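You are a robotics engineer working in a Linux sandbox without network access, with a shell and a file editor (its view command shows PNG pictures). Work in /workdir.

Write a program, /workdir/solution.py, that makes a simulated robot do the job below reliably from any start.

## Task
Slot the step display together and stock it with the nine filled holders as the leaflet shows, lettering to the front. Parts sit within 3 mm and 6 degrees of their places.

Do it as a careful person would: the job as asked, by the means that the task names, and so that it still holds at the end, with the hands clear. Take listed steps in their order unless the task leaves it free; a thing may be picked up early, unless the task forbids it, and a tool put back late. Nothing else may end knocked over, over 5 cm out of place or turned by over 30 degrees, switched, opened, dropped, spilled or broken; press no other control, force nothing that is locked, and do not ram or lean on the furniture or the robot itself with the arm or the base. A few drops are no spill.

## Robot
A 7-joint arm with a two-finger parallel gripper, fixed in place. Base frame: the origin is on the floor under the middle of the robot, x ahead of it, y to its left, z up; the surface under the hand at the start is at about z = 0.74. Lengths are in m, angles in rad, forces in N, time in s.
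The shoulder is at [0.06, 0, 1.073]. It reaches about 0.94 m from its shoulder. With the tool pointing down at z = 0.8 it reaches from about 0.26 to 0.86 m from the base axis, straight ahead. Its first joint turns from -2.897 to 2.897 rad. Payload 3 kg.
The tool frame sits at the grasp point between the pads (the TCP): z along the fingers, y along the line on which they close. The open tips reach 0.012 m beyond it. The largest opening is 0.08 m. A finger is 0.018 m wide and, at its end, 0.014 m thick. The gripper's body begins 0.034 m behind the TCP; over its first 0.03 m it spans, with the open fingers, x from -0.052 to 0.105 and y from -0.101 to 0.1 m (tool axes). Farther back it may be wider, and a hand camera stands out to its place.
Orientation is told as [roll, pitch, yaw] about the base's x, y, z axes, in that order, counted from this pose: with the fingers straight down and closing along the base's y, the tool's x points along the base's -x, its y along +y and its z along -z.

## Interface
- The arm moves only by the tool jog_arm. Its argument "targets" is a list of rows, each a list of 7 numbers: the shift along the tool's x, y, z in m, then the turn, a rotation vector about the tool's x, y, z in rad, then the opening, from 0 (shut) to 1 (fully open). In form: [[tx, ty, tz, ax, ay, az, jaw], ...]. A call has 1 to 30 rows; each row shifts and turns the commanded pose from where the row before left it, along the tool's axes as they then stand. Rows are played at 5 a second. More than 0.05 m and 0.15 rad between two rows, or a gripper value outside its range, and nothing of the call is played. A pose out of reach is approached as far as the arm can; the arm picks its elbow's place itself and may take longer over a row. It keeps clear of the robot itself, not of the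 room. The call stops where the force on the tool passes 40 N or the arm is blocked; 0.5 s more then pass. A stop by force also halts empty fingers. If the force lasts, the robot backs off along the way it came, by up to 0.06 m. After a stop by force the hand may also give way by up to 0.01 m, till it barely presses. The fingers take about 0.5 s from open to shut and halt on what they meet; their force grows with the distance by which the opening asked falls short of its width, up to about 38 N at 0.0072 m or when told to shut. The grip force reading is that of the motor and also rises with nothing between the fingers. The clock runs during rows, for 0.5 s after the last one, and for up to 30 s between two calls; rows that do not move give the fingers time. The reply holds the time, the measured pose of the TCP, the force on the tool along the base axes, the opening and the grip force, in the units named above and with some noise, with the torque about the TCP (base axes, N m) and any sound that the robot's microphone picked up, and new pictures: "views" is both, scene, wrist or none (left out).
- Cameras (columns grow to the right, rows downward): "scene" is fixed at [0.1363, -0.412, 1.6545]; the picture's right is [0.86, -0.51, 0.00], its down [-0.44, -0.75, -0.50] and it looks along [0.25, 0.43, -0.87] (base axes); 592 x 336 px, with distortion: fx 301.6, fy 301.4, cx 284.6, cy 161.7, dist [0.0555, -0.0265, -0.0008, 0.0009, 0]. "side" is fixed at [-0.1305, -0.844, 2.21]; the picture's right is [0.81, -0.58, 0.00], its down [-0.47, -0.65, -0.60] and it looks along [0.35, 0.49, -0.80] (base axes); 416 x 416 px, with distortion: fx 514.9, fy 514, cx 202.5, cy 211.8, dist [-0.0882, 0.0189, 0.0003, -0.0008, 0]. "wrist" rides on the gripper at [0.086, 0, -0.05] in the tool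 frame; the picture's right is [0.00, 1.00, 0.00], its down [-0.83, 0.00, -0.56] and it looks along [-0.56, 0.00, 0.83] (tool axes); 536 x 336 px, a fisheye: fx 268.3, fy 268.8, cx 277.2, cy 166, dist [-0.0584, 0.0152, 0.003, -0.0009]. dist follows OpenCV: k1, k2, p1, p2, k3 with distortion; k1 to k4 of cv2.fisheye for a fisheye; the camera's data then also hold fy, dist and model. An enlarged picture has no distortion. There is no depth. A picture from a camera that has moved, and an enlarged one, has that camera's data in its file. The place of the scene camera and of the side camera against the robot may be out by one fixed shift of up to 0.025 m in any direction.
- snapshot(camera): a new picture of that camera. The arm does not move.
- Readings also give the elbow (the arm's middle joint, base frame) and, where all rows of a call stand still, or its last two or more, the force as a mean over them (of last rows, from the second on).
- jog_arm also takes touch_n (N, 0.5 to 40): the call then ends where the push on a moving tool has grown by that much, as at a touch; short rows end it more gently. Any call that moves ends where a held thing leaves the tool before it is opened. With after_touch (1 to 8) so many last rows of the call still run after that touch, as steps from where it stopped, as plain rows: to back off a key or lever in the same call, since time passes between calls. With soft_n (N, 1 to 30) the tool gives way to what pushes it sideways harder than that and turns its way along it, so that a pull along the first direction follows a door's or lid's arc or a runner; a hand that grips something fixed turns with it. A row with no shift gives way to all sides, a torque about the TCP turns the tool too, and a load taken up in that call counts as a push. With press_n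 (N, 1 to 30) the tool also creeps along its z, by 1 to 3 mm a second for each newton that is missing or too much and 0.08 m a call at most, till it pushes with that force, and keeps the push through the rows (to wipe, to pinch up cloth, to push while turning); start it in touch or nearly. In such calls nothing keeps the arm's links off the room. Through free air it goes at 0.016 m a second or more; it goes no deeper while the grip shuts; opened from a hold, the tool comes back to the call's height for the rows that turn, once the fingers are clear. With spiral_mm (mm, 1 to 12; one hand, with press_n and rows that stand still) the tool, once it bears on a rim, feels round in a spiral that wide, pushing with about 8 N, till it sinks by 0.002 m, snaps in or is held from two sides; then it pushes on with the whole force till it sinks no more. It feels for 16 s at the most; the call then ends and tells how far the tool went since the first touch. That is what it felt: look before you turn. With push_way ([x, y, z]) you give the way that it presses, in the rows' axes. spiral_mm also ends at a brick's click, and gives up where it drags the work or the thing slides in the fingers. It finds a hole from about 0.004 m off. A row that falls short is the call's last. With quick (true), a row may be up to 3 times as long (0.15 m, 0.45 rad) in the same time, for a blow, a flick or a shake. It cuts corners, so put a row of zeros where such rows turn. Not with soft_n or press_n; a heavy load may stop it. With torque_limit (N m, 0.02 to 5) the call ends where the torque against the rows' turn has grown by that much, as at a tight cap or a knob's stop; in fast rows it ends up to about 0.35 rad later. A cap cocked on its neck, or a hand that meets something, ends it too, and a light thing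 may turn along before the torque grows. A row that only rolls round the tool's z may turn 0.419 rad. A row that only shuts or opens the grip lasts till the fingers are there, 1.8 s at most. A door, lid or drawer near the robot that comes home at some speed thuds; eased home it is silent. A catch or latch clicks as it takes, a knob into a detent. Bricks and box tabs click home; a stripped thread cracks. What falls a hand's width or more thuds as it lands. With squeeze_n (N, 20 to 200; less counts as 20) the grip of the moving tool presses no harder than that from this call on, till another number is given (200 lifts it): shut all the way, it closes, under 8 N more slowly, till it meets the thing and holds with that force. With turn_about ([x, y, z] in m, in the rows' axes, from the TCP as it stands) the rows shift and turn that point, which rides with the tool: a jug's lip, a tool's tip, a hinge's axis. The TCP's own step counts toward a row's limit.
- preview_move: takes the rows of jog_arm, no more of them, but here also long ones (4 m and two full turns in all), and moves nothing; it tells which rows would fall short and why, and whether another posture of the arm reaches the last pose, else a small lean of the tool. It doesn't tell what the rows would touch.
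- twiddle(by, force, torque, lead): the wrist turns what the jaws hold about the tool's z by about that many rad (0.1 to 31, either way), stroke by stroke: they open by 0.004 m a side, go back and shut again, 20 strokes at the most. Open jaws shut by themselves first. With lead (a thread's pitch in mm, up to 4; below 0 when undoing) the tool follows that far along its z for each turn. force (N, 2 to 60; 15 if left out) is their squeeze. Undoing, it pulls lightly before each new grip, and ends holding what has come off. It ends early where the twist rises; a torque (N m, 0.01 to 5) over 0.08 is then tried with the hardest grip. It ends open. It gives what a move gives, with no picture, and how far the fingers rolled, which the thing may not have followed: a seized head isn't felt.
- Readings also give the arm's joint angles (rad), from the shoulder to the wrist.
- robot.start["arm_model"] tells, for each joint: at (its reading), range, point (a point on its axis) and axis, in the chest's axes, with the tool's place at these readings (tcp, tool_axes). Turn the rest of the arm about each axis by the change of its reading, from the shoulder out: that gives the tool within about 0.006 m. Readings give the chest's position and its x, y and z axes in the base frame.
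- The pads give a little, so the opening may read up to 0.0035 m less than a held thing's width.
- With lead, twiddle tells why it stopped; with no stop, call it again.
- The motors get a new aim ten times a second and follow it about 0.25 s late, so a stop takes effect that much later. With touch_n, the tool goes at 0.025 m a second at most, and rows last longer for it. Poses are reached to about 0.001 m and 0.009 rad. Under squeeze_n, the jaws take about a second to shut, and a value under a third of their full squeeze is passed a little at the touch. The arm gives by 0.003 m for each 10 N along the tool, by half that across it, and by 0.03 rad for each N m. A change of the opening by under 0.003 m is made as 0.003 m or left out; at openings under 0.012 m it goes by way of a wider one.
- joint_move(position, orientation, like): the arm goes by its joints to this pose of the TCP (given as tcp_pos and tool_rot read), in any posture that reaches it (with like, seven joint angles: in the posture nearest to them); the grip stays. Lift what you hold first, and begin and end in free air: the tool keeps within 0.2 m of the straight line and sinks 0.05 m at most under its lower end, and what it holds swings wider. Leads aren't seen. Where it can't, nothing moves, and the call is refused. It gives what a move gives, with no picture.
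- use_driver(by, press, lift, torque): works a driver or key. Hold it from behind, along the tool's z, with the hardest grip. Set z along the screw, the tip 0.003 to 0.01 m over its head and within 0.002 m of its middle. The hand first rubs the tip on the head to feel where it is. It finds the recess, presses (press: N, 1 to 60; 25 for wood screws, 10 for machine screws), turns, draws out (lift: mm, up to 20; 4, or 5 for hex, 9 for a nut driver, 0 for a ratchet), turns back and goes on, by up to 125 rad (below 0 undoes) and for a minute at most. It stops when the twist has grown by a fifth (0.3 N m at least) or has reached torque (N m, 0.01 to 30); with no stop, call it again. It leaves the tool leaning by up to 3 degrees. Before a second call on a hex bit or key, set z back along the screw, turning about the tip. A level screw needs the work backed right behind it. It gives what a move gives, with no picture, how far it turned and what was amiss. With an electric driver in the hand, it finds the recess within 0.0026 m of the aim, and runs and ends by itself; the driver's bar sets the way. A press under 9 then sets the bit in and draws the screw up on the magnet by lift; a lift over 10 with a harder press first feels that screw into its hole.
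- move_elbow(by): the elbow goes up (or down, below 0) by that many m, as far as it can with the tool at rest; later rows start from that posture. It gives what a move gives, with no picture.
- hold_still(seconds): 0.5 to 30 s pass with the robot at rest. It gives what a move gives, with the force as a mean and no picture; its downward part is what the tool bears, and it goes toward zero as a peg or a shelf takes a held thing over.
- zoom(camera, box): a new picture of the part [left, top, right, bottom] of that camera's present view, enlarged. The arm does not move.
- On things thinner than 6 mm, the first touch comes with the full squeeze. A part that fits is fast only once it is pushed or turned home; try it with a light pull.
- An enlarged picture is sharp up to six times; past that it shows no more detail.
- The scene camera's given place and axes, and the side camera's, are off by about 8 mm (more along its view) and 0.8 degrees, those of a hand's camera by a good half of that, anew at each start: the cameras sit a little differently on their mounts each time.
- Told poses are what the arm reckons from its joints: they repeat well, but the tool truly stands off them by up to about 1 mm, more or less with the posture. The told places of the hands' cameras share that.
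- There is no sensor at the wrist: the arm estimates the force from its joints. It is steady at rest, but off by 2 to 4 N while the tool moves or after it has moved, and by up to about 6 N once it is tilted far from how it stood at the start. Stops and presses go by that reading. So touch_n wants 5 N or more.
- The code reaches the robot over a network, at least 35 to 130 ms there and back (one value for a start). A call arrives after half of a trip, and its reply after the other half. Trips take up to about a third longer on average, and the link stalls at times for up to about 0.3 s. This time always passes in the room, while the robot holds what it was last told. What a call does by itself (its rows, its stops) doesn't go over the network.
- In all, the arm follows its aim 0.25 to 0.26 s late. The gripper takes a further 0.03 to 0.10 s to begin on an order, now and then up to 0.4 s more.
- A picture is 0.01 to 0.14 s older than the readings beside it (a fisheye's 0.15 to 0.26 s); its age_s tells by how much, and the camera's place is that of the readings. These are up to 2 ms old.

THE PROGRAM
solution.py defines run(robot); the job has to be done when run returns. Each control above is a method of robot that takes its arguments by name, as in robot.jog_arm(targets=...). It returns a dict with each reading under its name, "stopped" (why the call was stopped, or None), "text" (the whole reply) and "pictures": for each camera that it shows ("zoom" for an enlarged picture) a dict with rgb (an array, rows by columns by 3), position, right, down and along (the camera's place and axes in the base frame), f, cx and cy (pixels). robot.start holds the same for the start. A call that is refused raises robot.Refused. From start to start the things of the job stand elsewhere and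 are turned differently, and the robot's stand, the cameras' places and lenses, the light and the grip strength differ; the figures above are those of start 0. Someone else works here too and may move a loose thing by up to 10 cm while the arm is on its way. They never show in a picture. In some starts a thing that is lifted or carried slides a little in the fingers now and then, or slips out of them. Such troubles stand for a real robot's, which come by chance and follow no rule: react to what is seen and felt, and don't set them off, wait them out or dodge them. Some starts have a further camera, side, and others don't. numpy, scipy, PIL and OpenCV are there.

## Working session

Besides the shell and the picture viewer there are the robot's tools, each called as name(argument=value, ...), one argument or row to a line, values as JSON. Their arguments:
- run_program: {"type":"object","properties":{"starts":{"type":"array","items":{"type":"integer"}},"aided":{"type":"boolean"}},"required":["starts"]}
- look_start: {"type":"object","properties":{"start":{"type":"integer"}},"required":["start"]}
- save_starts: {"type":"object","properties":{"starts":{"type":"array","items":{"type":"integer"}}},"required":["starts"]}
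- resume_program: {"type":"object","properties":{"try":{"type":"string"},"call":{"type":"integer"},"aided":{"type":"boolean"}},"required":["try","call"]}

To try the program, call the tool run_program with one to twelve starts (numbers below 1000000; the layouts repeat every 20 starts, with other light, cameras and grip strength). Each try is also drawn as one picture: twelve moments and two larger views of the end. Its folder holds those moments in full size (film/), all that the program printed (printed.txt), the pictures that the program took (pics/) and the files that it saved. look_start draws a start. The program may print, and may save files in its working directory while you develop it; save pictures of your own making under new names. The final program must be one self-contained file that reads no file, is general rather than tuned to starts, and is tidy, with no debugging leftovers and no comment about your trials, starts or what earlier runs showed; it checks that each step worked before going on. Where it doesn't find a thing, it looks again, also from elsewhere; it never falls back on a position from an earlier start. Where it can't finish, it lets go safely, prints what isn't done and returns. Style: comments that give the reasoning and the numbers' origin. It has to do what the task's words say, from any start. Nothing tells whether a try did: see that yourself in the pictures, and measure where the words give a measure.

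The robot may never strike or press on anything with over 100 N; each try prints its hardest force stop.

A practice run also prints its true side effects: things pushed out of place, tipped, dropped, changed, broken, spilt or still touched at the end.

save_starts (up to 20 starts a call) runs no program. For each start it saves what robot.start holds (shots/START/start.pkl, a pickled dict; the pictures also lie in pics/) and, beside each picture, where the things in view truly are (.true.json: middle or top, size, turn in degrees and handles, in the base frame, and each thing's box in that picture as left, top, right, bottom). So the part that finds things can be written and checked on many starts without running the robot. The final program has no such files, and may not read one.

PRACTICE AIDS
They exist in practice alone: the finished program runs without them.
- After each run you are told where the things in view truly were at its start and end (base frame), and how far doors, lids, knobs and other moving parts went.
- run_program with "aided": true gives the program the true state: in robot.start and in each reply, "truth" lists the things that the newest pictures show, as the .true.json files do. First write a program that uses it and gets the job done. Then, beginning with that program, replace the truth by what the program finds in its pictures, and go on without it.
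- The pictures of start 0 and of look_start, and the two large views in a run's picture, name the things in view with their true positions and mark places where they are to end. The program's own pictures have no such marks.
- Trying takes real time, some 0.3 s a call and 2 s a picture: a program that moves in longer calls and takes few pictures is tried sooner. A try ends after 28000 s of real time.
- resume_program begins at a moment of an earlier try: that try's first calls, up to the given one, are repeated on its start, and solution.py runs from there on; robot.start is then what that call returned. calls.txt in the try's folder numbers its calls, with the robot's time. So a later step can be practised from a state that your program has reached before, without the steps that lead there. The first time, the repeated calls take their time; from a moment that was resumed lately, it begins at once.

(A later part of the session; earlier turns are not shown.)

```bash
cd /workdir && sed -n '255,280p' runs/032_start31000/calls.txt | tr '\n' ';'; echo; sed -n '222,248p' runs/032_start31112/calls.txt | tr '\n' ';'; echo; sed -n '288,310p' runs/032_start31516/calls.txt | tr '\n' ';'; echo; sed -n '538,558p' runs/032_start31213/calls.txt | tr '\n' ';'; echo; ls runs/032_start31000/pics | grep png | sed -n '58,70p' | tr '\n' ' '; cat runs/032_start31000/pics/$(ls runs/032_start31000/pics | grep json | sed -n 60p) | head -c 500
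```

```text
255 459.1 s zoom;256 461.7 s jog_arm;257 463.9 s jog_arm;258 465.1 s hold_still;259 465.2 s zoom;260 471.7 s jog_arm;261 472.9 s jog_arm;262 474.3 s jog_arm;263 475.4 s hold_still;264 475.6 s zoom;265 479.7 s jog_arm;266 480.7 s jog_arm;267 481.5 s jog_arm;268 482.6 s hold_still;269 482.8 s zoom;270 484.2 s jog_arm;271 485.9 s jog_arm;272 487.0 s hold_still;273 488.1 s jog_arm;274 489.5 s jog_arm;275 491.3 s jog_arm;276 493.4 s jog_arm;277 494.9 s joint_move;278 497.7 s jog_arm;279 498.8 s hold_still;280 498.9 s zoom;
222 390.1 s jog_arm;223 391.3 s jog_arm;224 392.6 s jog_arm;225 393.8 s jog_arm;226 395.0 s jog_arm;227 396.3 s jog_arm;228 398.5 s jog_arm;229 399.7 s hold_still;230 399.8 s zoom;231 401.9 s jog_arm;232 403.0 s hold_still;233 403.2 s zoom;234 412.2 s preview_move;235 417.0 s jog_arm;236 418.1 s hold_still;237 418.3 s zoom;238 428.2 s jog_arm;239 429.5 s jog_arm;240 430.6 s jog_arm;241 431.8 s jog_arm;242 433.2 s jog_arm;243 434.3 s jog_arm;244 435.3 s jog_arm;245 437.1 s jog_arm;246 439.2 s jog_arm;247 444.4 s joint_move;248 447.3 s jog_arm;
288 524.1 s jog_arm;289 526.5 s jog_arm;290 527.5 s hold_still;291 527.6 s zoom;292 529.6 s jog_arm;293 530.7 s jog_arm;294 531.8 s hold_still;295 531.8 s zoom;296 536.2 s preview_move;297 540.6 s jog_arm;298 541.7 s hold_still;299 541.8 s zoom;300 550.8 s jog_arm;301 552.0 s jog_arm;302 552.9 s jog_arm;303 553.9 s jog_arm;304 555.2 s jog_arm;305 556.2 s jog_arm;306 557.1 s jog_arm;307 559.2 s jog_arm;308 561.2 s jog_arm;309 566.2 s joint_move;310 569.0 s jog_arm;
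538 1010.1 s hold_still;539 1010.2 s zoom;540 1021.4 s jog_arm;541 1022.5 s hold_still;542 1022.6 s zoom;543 1023.8 s zoom;544 1030.0 s preview_move;545 1037.4 s jog_arm;546 1038.5 s hold_still;547 1038.6 s zoom;548 1045.7 s jog_arm;549 1046.9 s jog_arm;550 1047.9 s jog_arm;551 1049.1 s jog_arm;552 1050.5 s jog_arm;553 1051.5 s jog_arm;554 1052.3 s jog_arm;555 1053.9 s jog_arm;556 1056.3 s jog_arm;557 1058.7 s joint_move;558 1061.2 s jog_arm;
290_zoom.png 294_zoom.png 299_zoom.png 304_zoom.png 316_zoom.png 319_zoom.png 322_zoom.png 326_zoom.png 329_zoom.png 332_zoom.png 335_zoom.png 339_zoom.png 345_zoom.png {"position": [0.456, 0.0347, 0.925], "right": [-0.0044, 1.0, 0.0002], "down": [0.8218, 0.0035, 0.5697], "along": [0.5697, 0.0027, -0.8219], "f": 273.1, "cx": 265.0, "cy": 247.0, "age_s": 0.177}
```

```bash
cd /workdir && ls runs | tail -14 && ls runs/032_start31000 runs/032_start31000/film && wc solution.py && cat dev/rep.py | head -60
```

```text
031_start74
031_start80
032_start31000
032_start31112
032_start31213
032_start31314
032_start31415
032_start31516
032_start31617
032_start31718
032_start31819
032_start31903
032_start32007
032_start32109
runs/032_start31000:
calls.txt
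film
film.png
pics
printed.txt
solution.py

runs/032_start31000/film:
00_0s.png
01_47s.png
02_105s.png
03_155s.png
04_223s.png
05_278s.png
06_391s.png
07_484s.png
08_689s.png
09_963s.png
10_1071s.png
11_1202s.png
  2020  12753 104228 solution.py
from data import *
SH={s.name:s for s in (BASE,RAIL,SHELF,PANEL,HOLDER,*RACKS.values(),LEAFLET)}
def shp(f):
    if not f.get('custom'): return SH[f['shape']]
    s=Shape.__new__(Shape); s.__dict__.update(f['custom']); return s
class Run:
    def __init__(s,d):
        d=glob.glob(f'/workdir/runs/{d}')[0]; s.P,s.F,s.T=pickle.load(open(d+'/log.pkl','rb'))[:3]
    def pic(s,i): return mkpic(s.P[i])
    def fit(s,i):
        f=s.F[i]; return Part(shp(f),f['start']),[s.pic(k) for k in f['pics']],[Part(SH[n],p) for n,p in f['others']],f['span'],f['spread'],f['pivot']
    def show(s,*fs,sc=2,k=0):
        parts=[Part(shp(s.F[i]),s.F[i]['pose']) for i in fs]; _,pics,others,*_=s.fit(fs[0])
        others=[o for o in others if not any(o.shape is p.shape and norm(o.middle-p.middle)<10 for p in parts)]
        return draw(pics[k],parts,others,sc=sc)
    def raw(s,i): return (255*(s.pic(i).rgb[::-1,::-1]/255.)**.7).astype(np.uint8)
```

```bash
cd /workdir && for s in 31000 31112 31213 31314 31415 31516 31617 31718 31819 31903 32007 32109; do echo "== $s"; cat runs/032_start$s/printed.txt | cut -c1-220 | head -30; done
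```

```text
== 31000
Setback: stopped in row 4: the force on the tool passed its limit at 40 N (the readings are from after the stop)
Done.
== 31112
Setback: stopped in row 2: the force on the tool passed its limit at 40 N (the readings are from after the stop)
Done.
== 31213
Setback: the place of the pink holder (front centre) isn't seen clearly
Done.
== 31314
Setback: stopped in row 6: the held thing left the tool
Done.
== 31415
Done.
== 31516
Setback: stopped in row 16: the held thing left the tool
Setback: stopped in row 1: the force on the tool passed its limit at 40 N (the readings are from after the stop)
Setback: stopped in row 2: the held thing left the tool
Setback: stopped in row 4: the held thing left the tool
Done.
== 31617
Done.
== 31718
Done.
== 31819
Done.
== 31903
Done.
== 32007
Done.
== 32109
Setback: stopped in row 1: the held thing left the tool
Done.
```

```bash
cd /workdir && cat > dev/ends.py <<'E'
import cv2,glob,numpy as np
for d in sorted(glob.glob('/workdir/runs/032_start*'))[:1]:
    f=sorted(glob.glob(d+'/film/11_*.png'))[0]
    print(cv2.imread(f).shape, cv2.imread(d+'/film.png').shape)
    print(sorted(glob.glob(d+'/pics/*.png'))[-6:])
E
python3 dev/ends.py
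```

```text
(400, 640, 3) (1000, 1280, 3)
['/workdir/runs/032_start31000/pics/677_zoom.png', '/workdir/runs/032_start31000/pics/680_zoom.png', '/workdir/runs/032_start31000/pics/686_zoom.png', '/workdir/runs/032_start31000/pics/692_zoom.png', '/workdir/runs/032_start31000/pics/695_zoom.png', '/workdir/runs/032_start31000/pics/698_zoom.png']
```

View /workdir/runs/032_start31000/film.png

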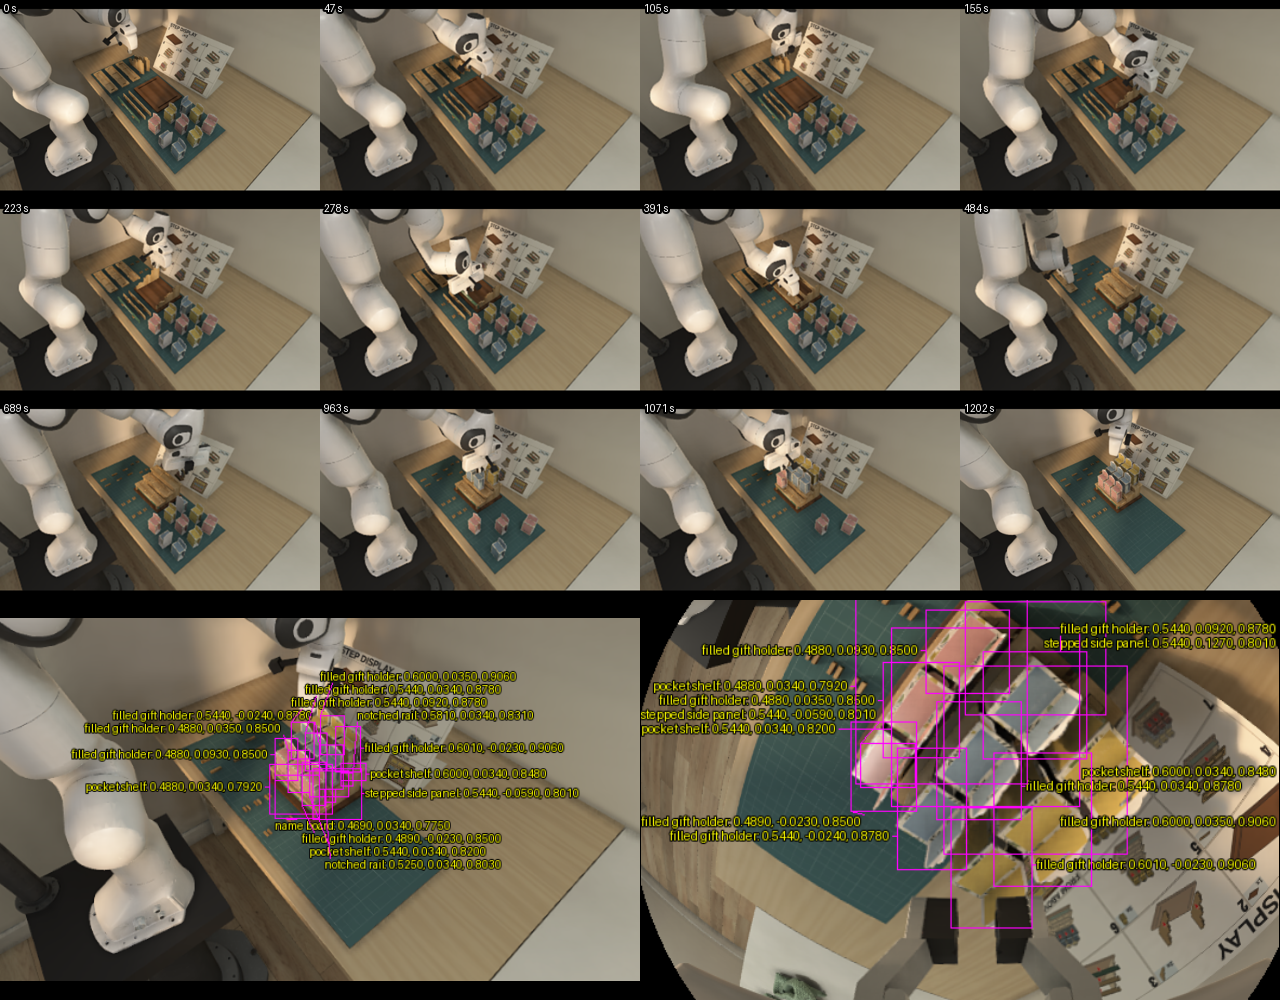

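```bash
cd /workdir && cat > dev/ends.py <<'E'
import cv2,glob,numpy as np
ims=[]
for d in sorted(glob.glob('/workdir/runs/032_start*')):
    f=sorted(glob.glob(d+'/film/11_*.png'))[0]
    im=cv2.imread(f)
    im=im[70:260,210:430]
    im=cv2.resize(im,None,fx=1.9,fy=1.9,interpolation=cv2.INTER_CUBIC)
    im=(255*(im/255.)**.8).astype(np.uint8)
    cv2.putText(im,d[-5:],(5,20),0,.7,(0,255,255),2)
    ims.append(im)
cv2.imwrite('/workdir/dev/o.png',np.vstack([np.hstack(ims[i:i+4]) for i in (0,4,8)]))
ims=[]
for d in sorted(glob.glob('/workdir/runs/032_start*')):
    f=sorted(glob.glob(d+'/pics/*.png'),key=lambda s:int(s.split('/')[-1].split('_')[0]))[-1]
    im=cv2.imread(f)[::-1,::-1]
    im=cv2.resize(im,(420,360),interpolation=cv2.INTER_AREA)
    im=(255*(im/255.)**.8).astype(np.uint8).copy()
    cv2.putText(im,d[-5:],(5,20),0,.7,(0,255,255),2)
    ims.append(im)
cv2.imwrite('/workdir/dev/o2.png',np.vstack([np.hstack(ims[i:i+4]) for i in (0,4,8)]))
E
python3 dev/ends.py
```

```text
(no output)
```

View /workdir/dev/o.png

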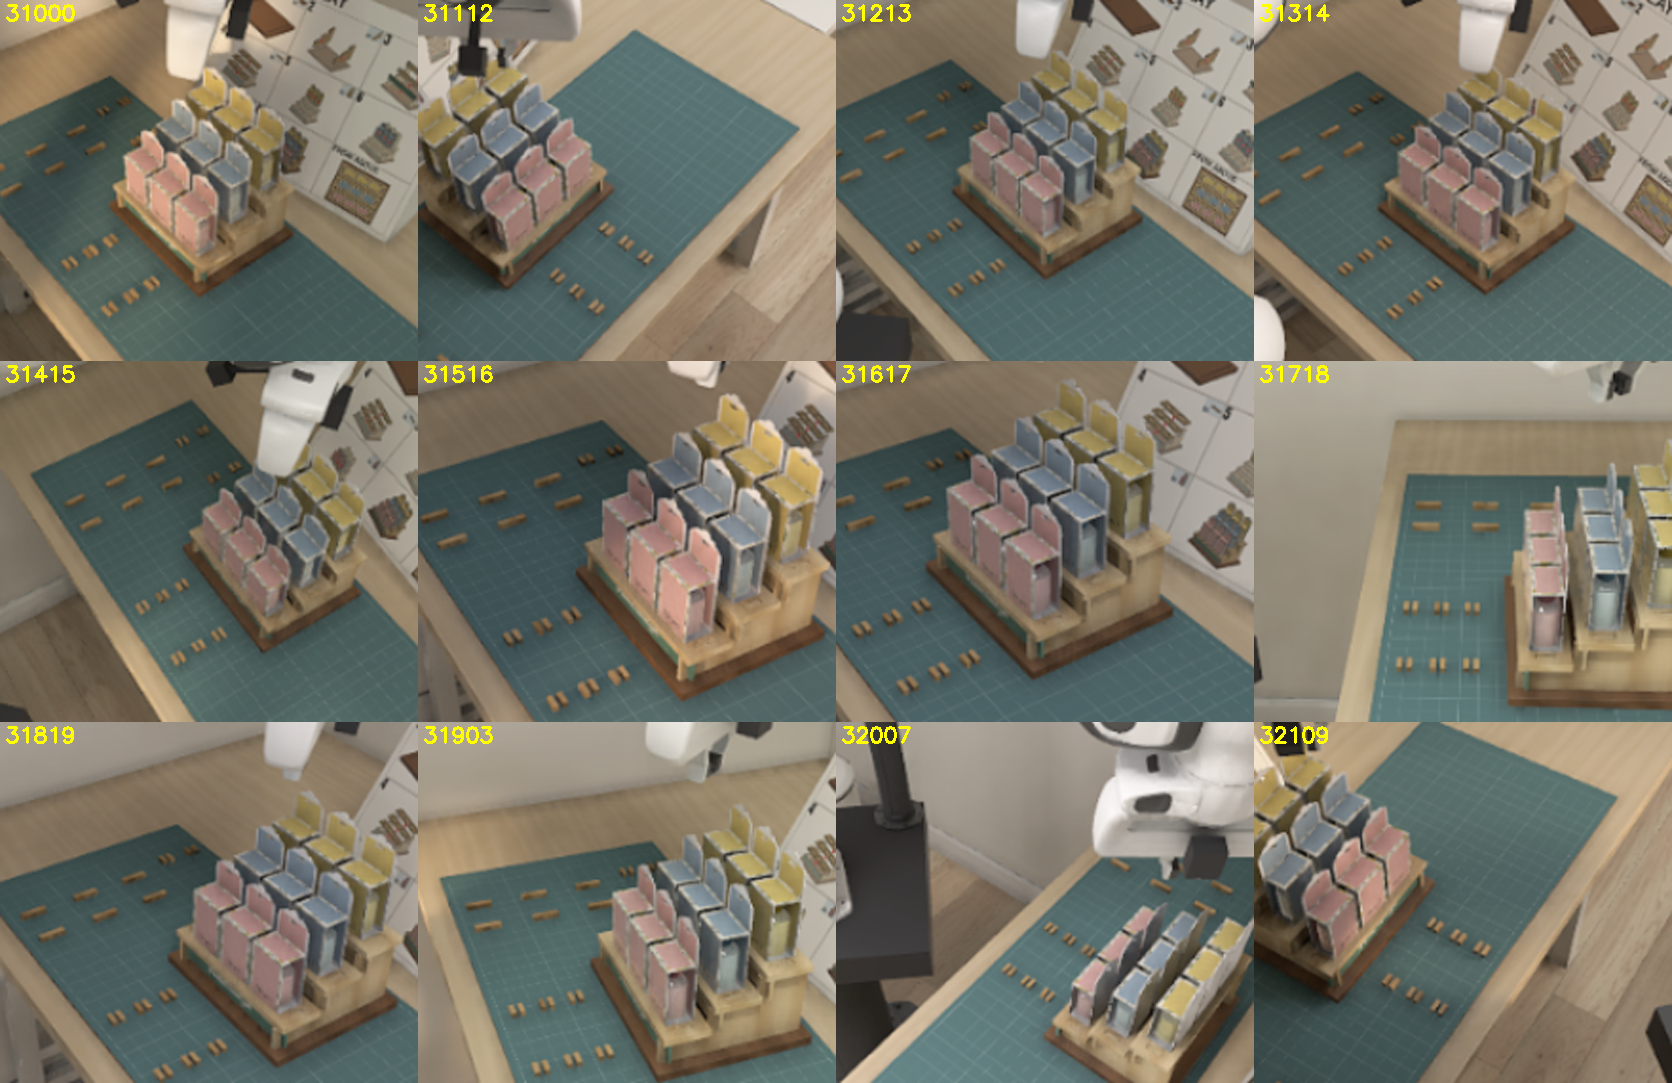

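View /workdir/dev/o2.png

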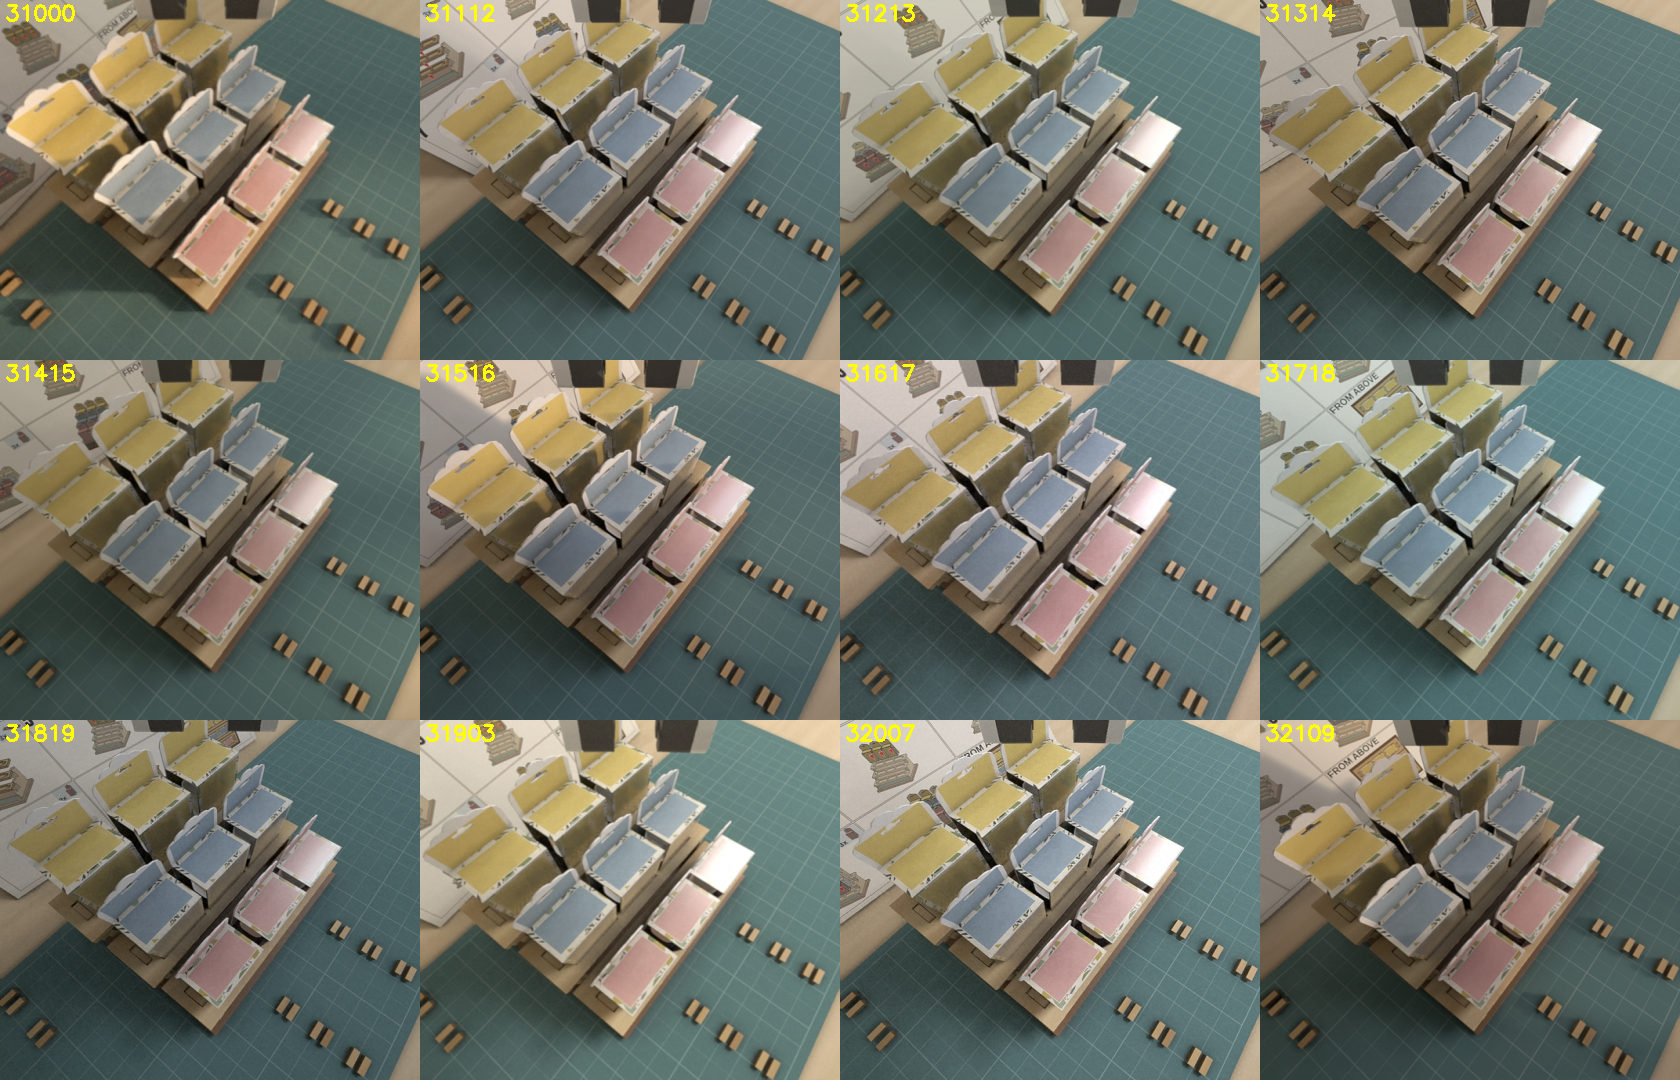

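```bash
cd /workdir && cat > dev/ends.py <<'E'
import cv2,glob,numpy as np
ims=[]
for s,ns in ((31000,(264,269,280)),(31112,(230,233,237)),(31516,(291,295,299))):
  for n in ns:
    f=glob.glob(f'/workdir/runs/032_start{s}/pics/{n}_*.png')[0]
    im=cv2.imread(f)[::-1,::-1]
    im=cv2.resize(im,(540,400),interpolation=cv2.INTER_AREA)
    im=(255*(im/255.)**.7).astype(np.uint8).copy()
    cv2.putText(im,f'{s} {n}',(5,20),0,.7,(0,255,255),2)
    ims.append(im)
cv2.imwrite('/workdir/dev/o.png',np.vstack([np.hstack(ims[i:i+3]) for i in (0,3,6)]))
E
python3 dev/ends.py; sed -n 262,285p runs/032_start31000/calls.txt | cut -c1-200; echo; sed -n 222,240p runs/032_start31112/calls.txt | cut -c1-200; echo; sed -n 283,300p runs/032_start31516/calls.txt | cut -c1-200
```

```text
262 474.3 s jog_arm
263 475.4 s hold_still
264 475.6 s zoom
265 479.7 s jog_arm
266 480.7 s jog_arm
267 481.5 s jog_arm
268 482.6 s hold_still
269 482.8 s zoom
270 484.2 s jog_arm
271 485.9 s jog_arm
272 487.0 s hold_still
273 488.1 s jog_arm
274 489.5 s jog_arm
275 491.3 s jog_arm
276 493.4 s jog_arm
277 494.9 s joint_move
278 497.7 s jog_arm
279 498.8 s hold_still
280 498.9 s zoom
281 501.4 s jog_arm
282 502.5 s hold_still
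283 502.7 s zoom
284 505.5 s jog_arm
285 506.6 s hold_still

222 390.1 s jog_arm
223 391.3 s jog_arm
224 392.6 s jog_arm
225 393.8 s jog_arm
226 395.0 s jog_arm
227 396.3 s jog_arm
228 398.5 s jog_arm
229 399.7 s hold_still
230 399.8 s zoom
231 401.9 s jog_arm
232 403.0 s hold_still
233 403.2 s zoom
234 412.2 s preview_move
235 417.0 s jog_arm
236 418.1 s hold_still
237 418.3 s zoom
238 428.2 s jog_arm
239 429.5 s jog_arm
240 430.6 s jog_arm

283 517.1 s zoom
284 519.5 s jog_arm
285 520.7 s jog_arm
286 521.9 s jog_arm
287 523.0 s jog_arm
288 524.1 s jog_arm
289 526.5 s jog_arm
290 527.5 s hold_still
291 527.6 s zoom
292 529.6 s jog_arm
293 530.7 s jog_arm
294 531.8 s hold_still
295 531.8 s zoom
296 536.2 s preview_move
297 540.6 s jog_arm
298 541.7 s hold_still
299 541.8 s zoom
300 550.8 s jog_armTraceback (most recent call last):
  File "/workdir/dev/ends.py", line 5, in <module>
    f=glob.glob(f'/workdir/runs/032_start{s}/pics/{n}_*.png')[0]
      ~~~~~~~~~~~~~~~~~~~~~~~~~~~~~~~~~~~~~~~~~~~~~~~~~~~~~~~^^^
IndexError: list index out of range
```

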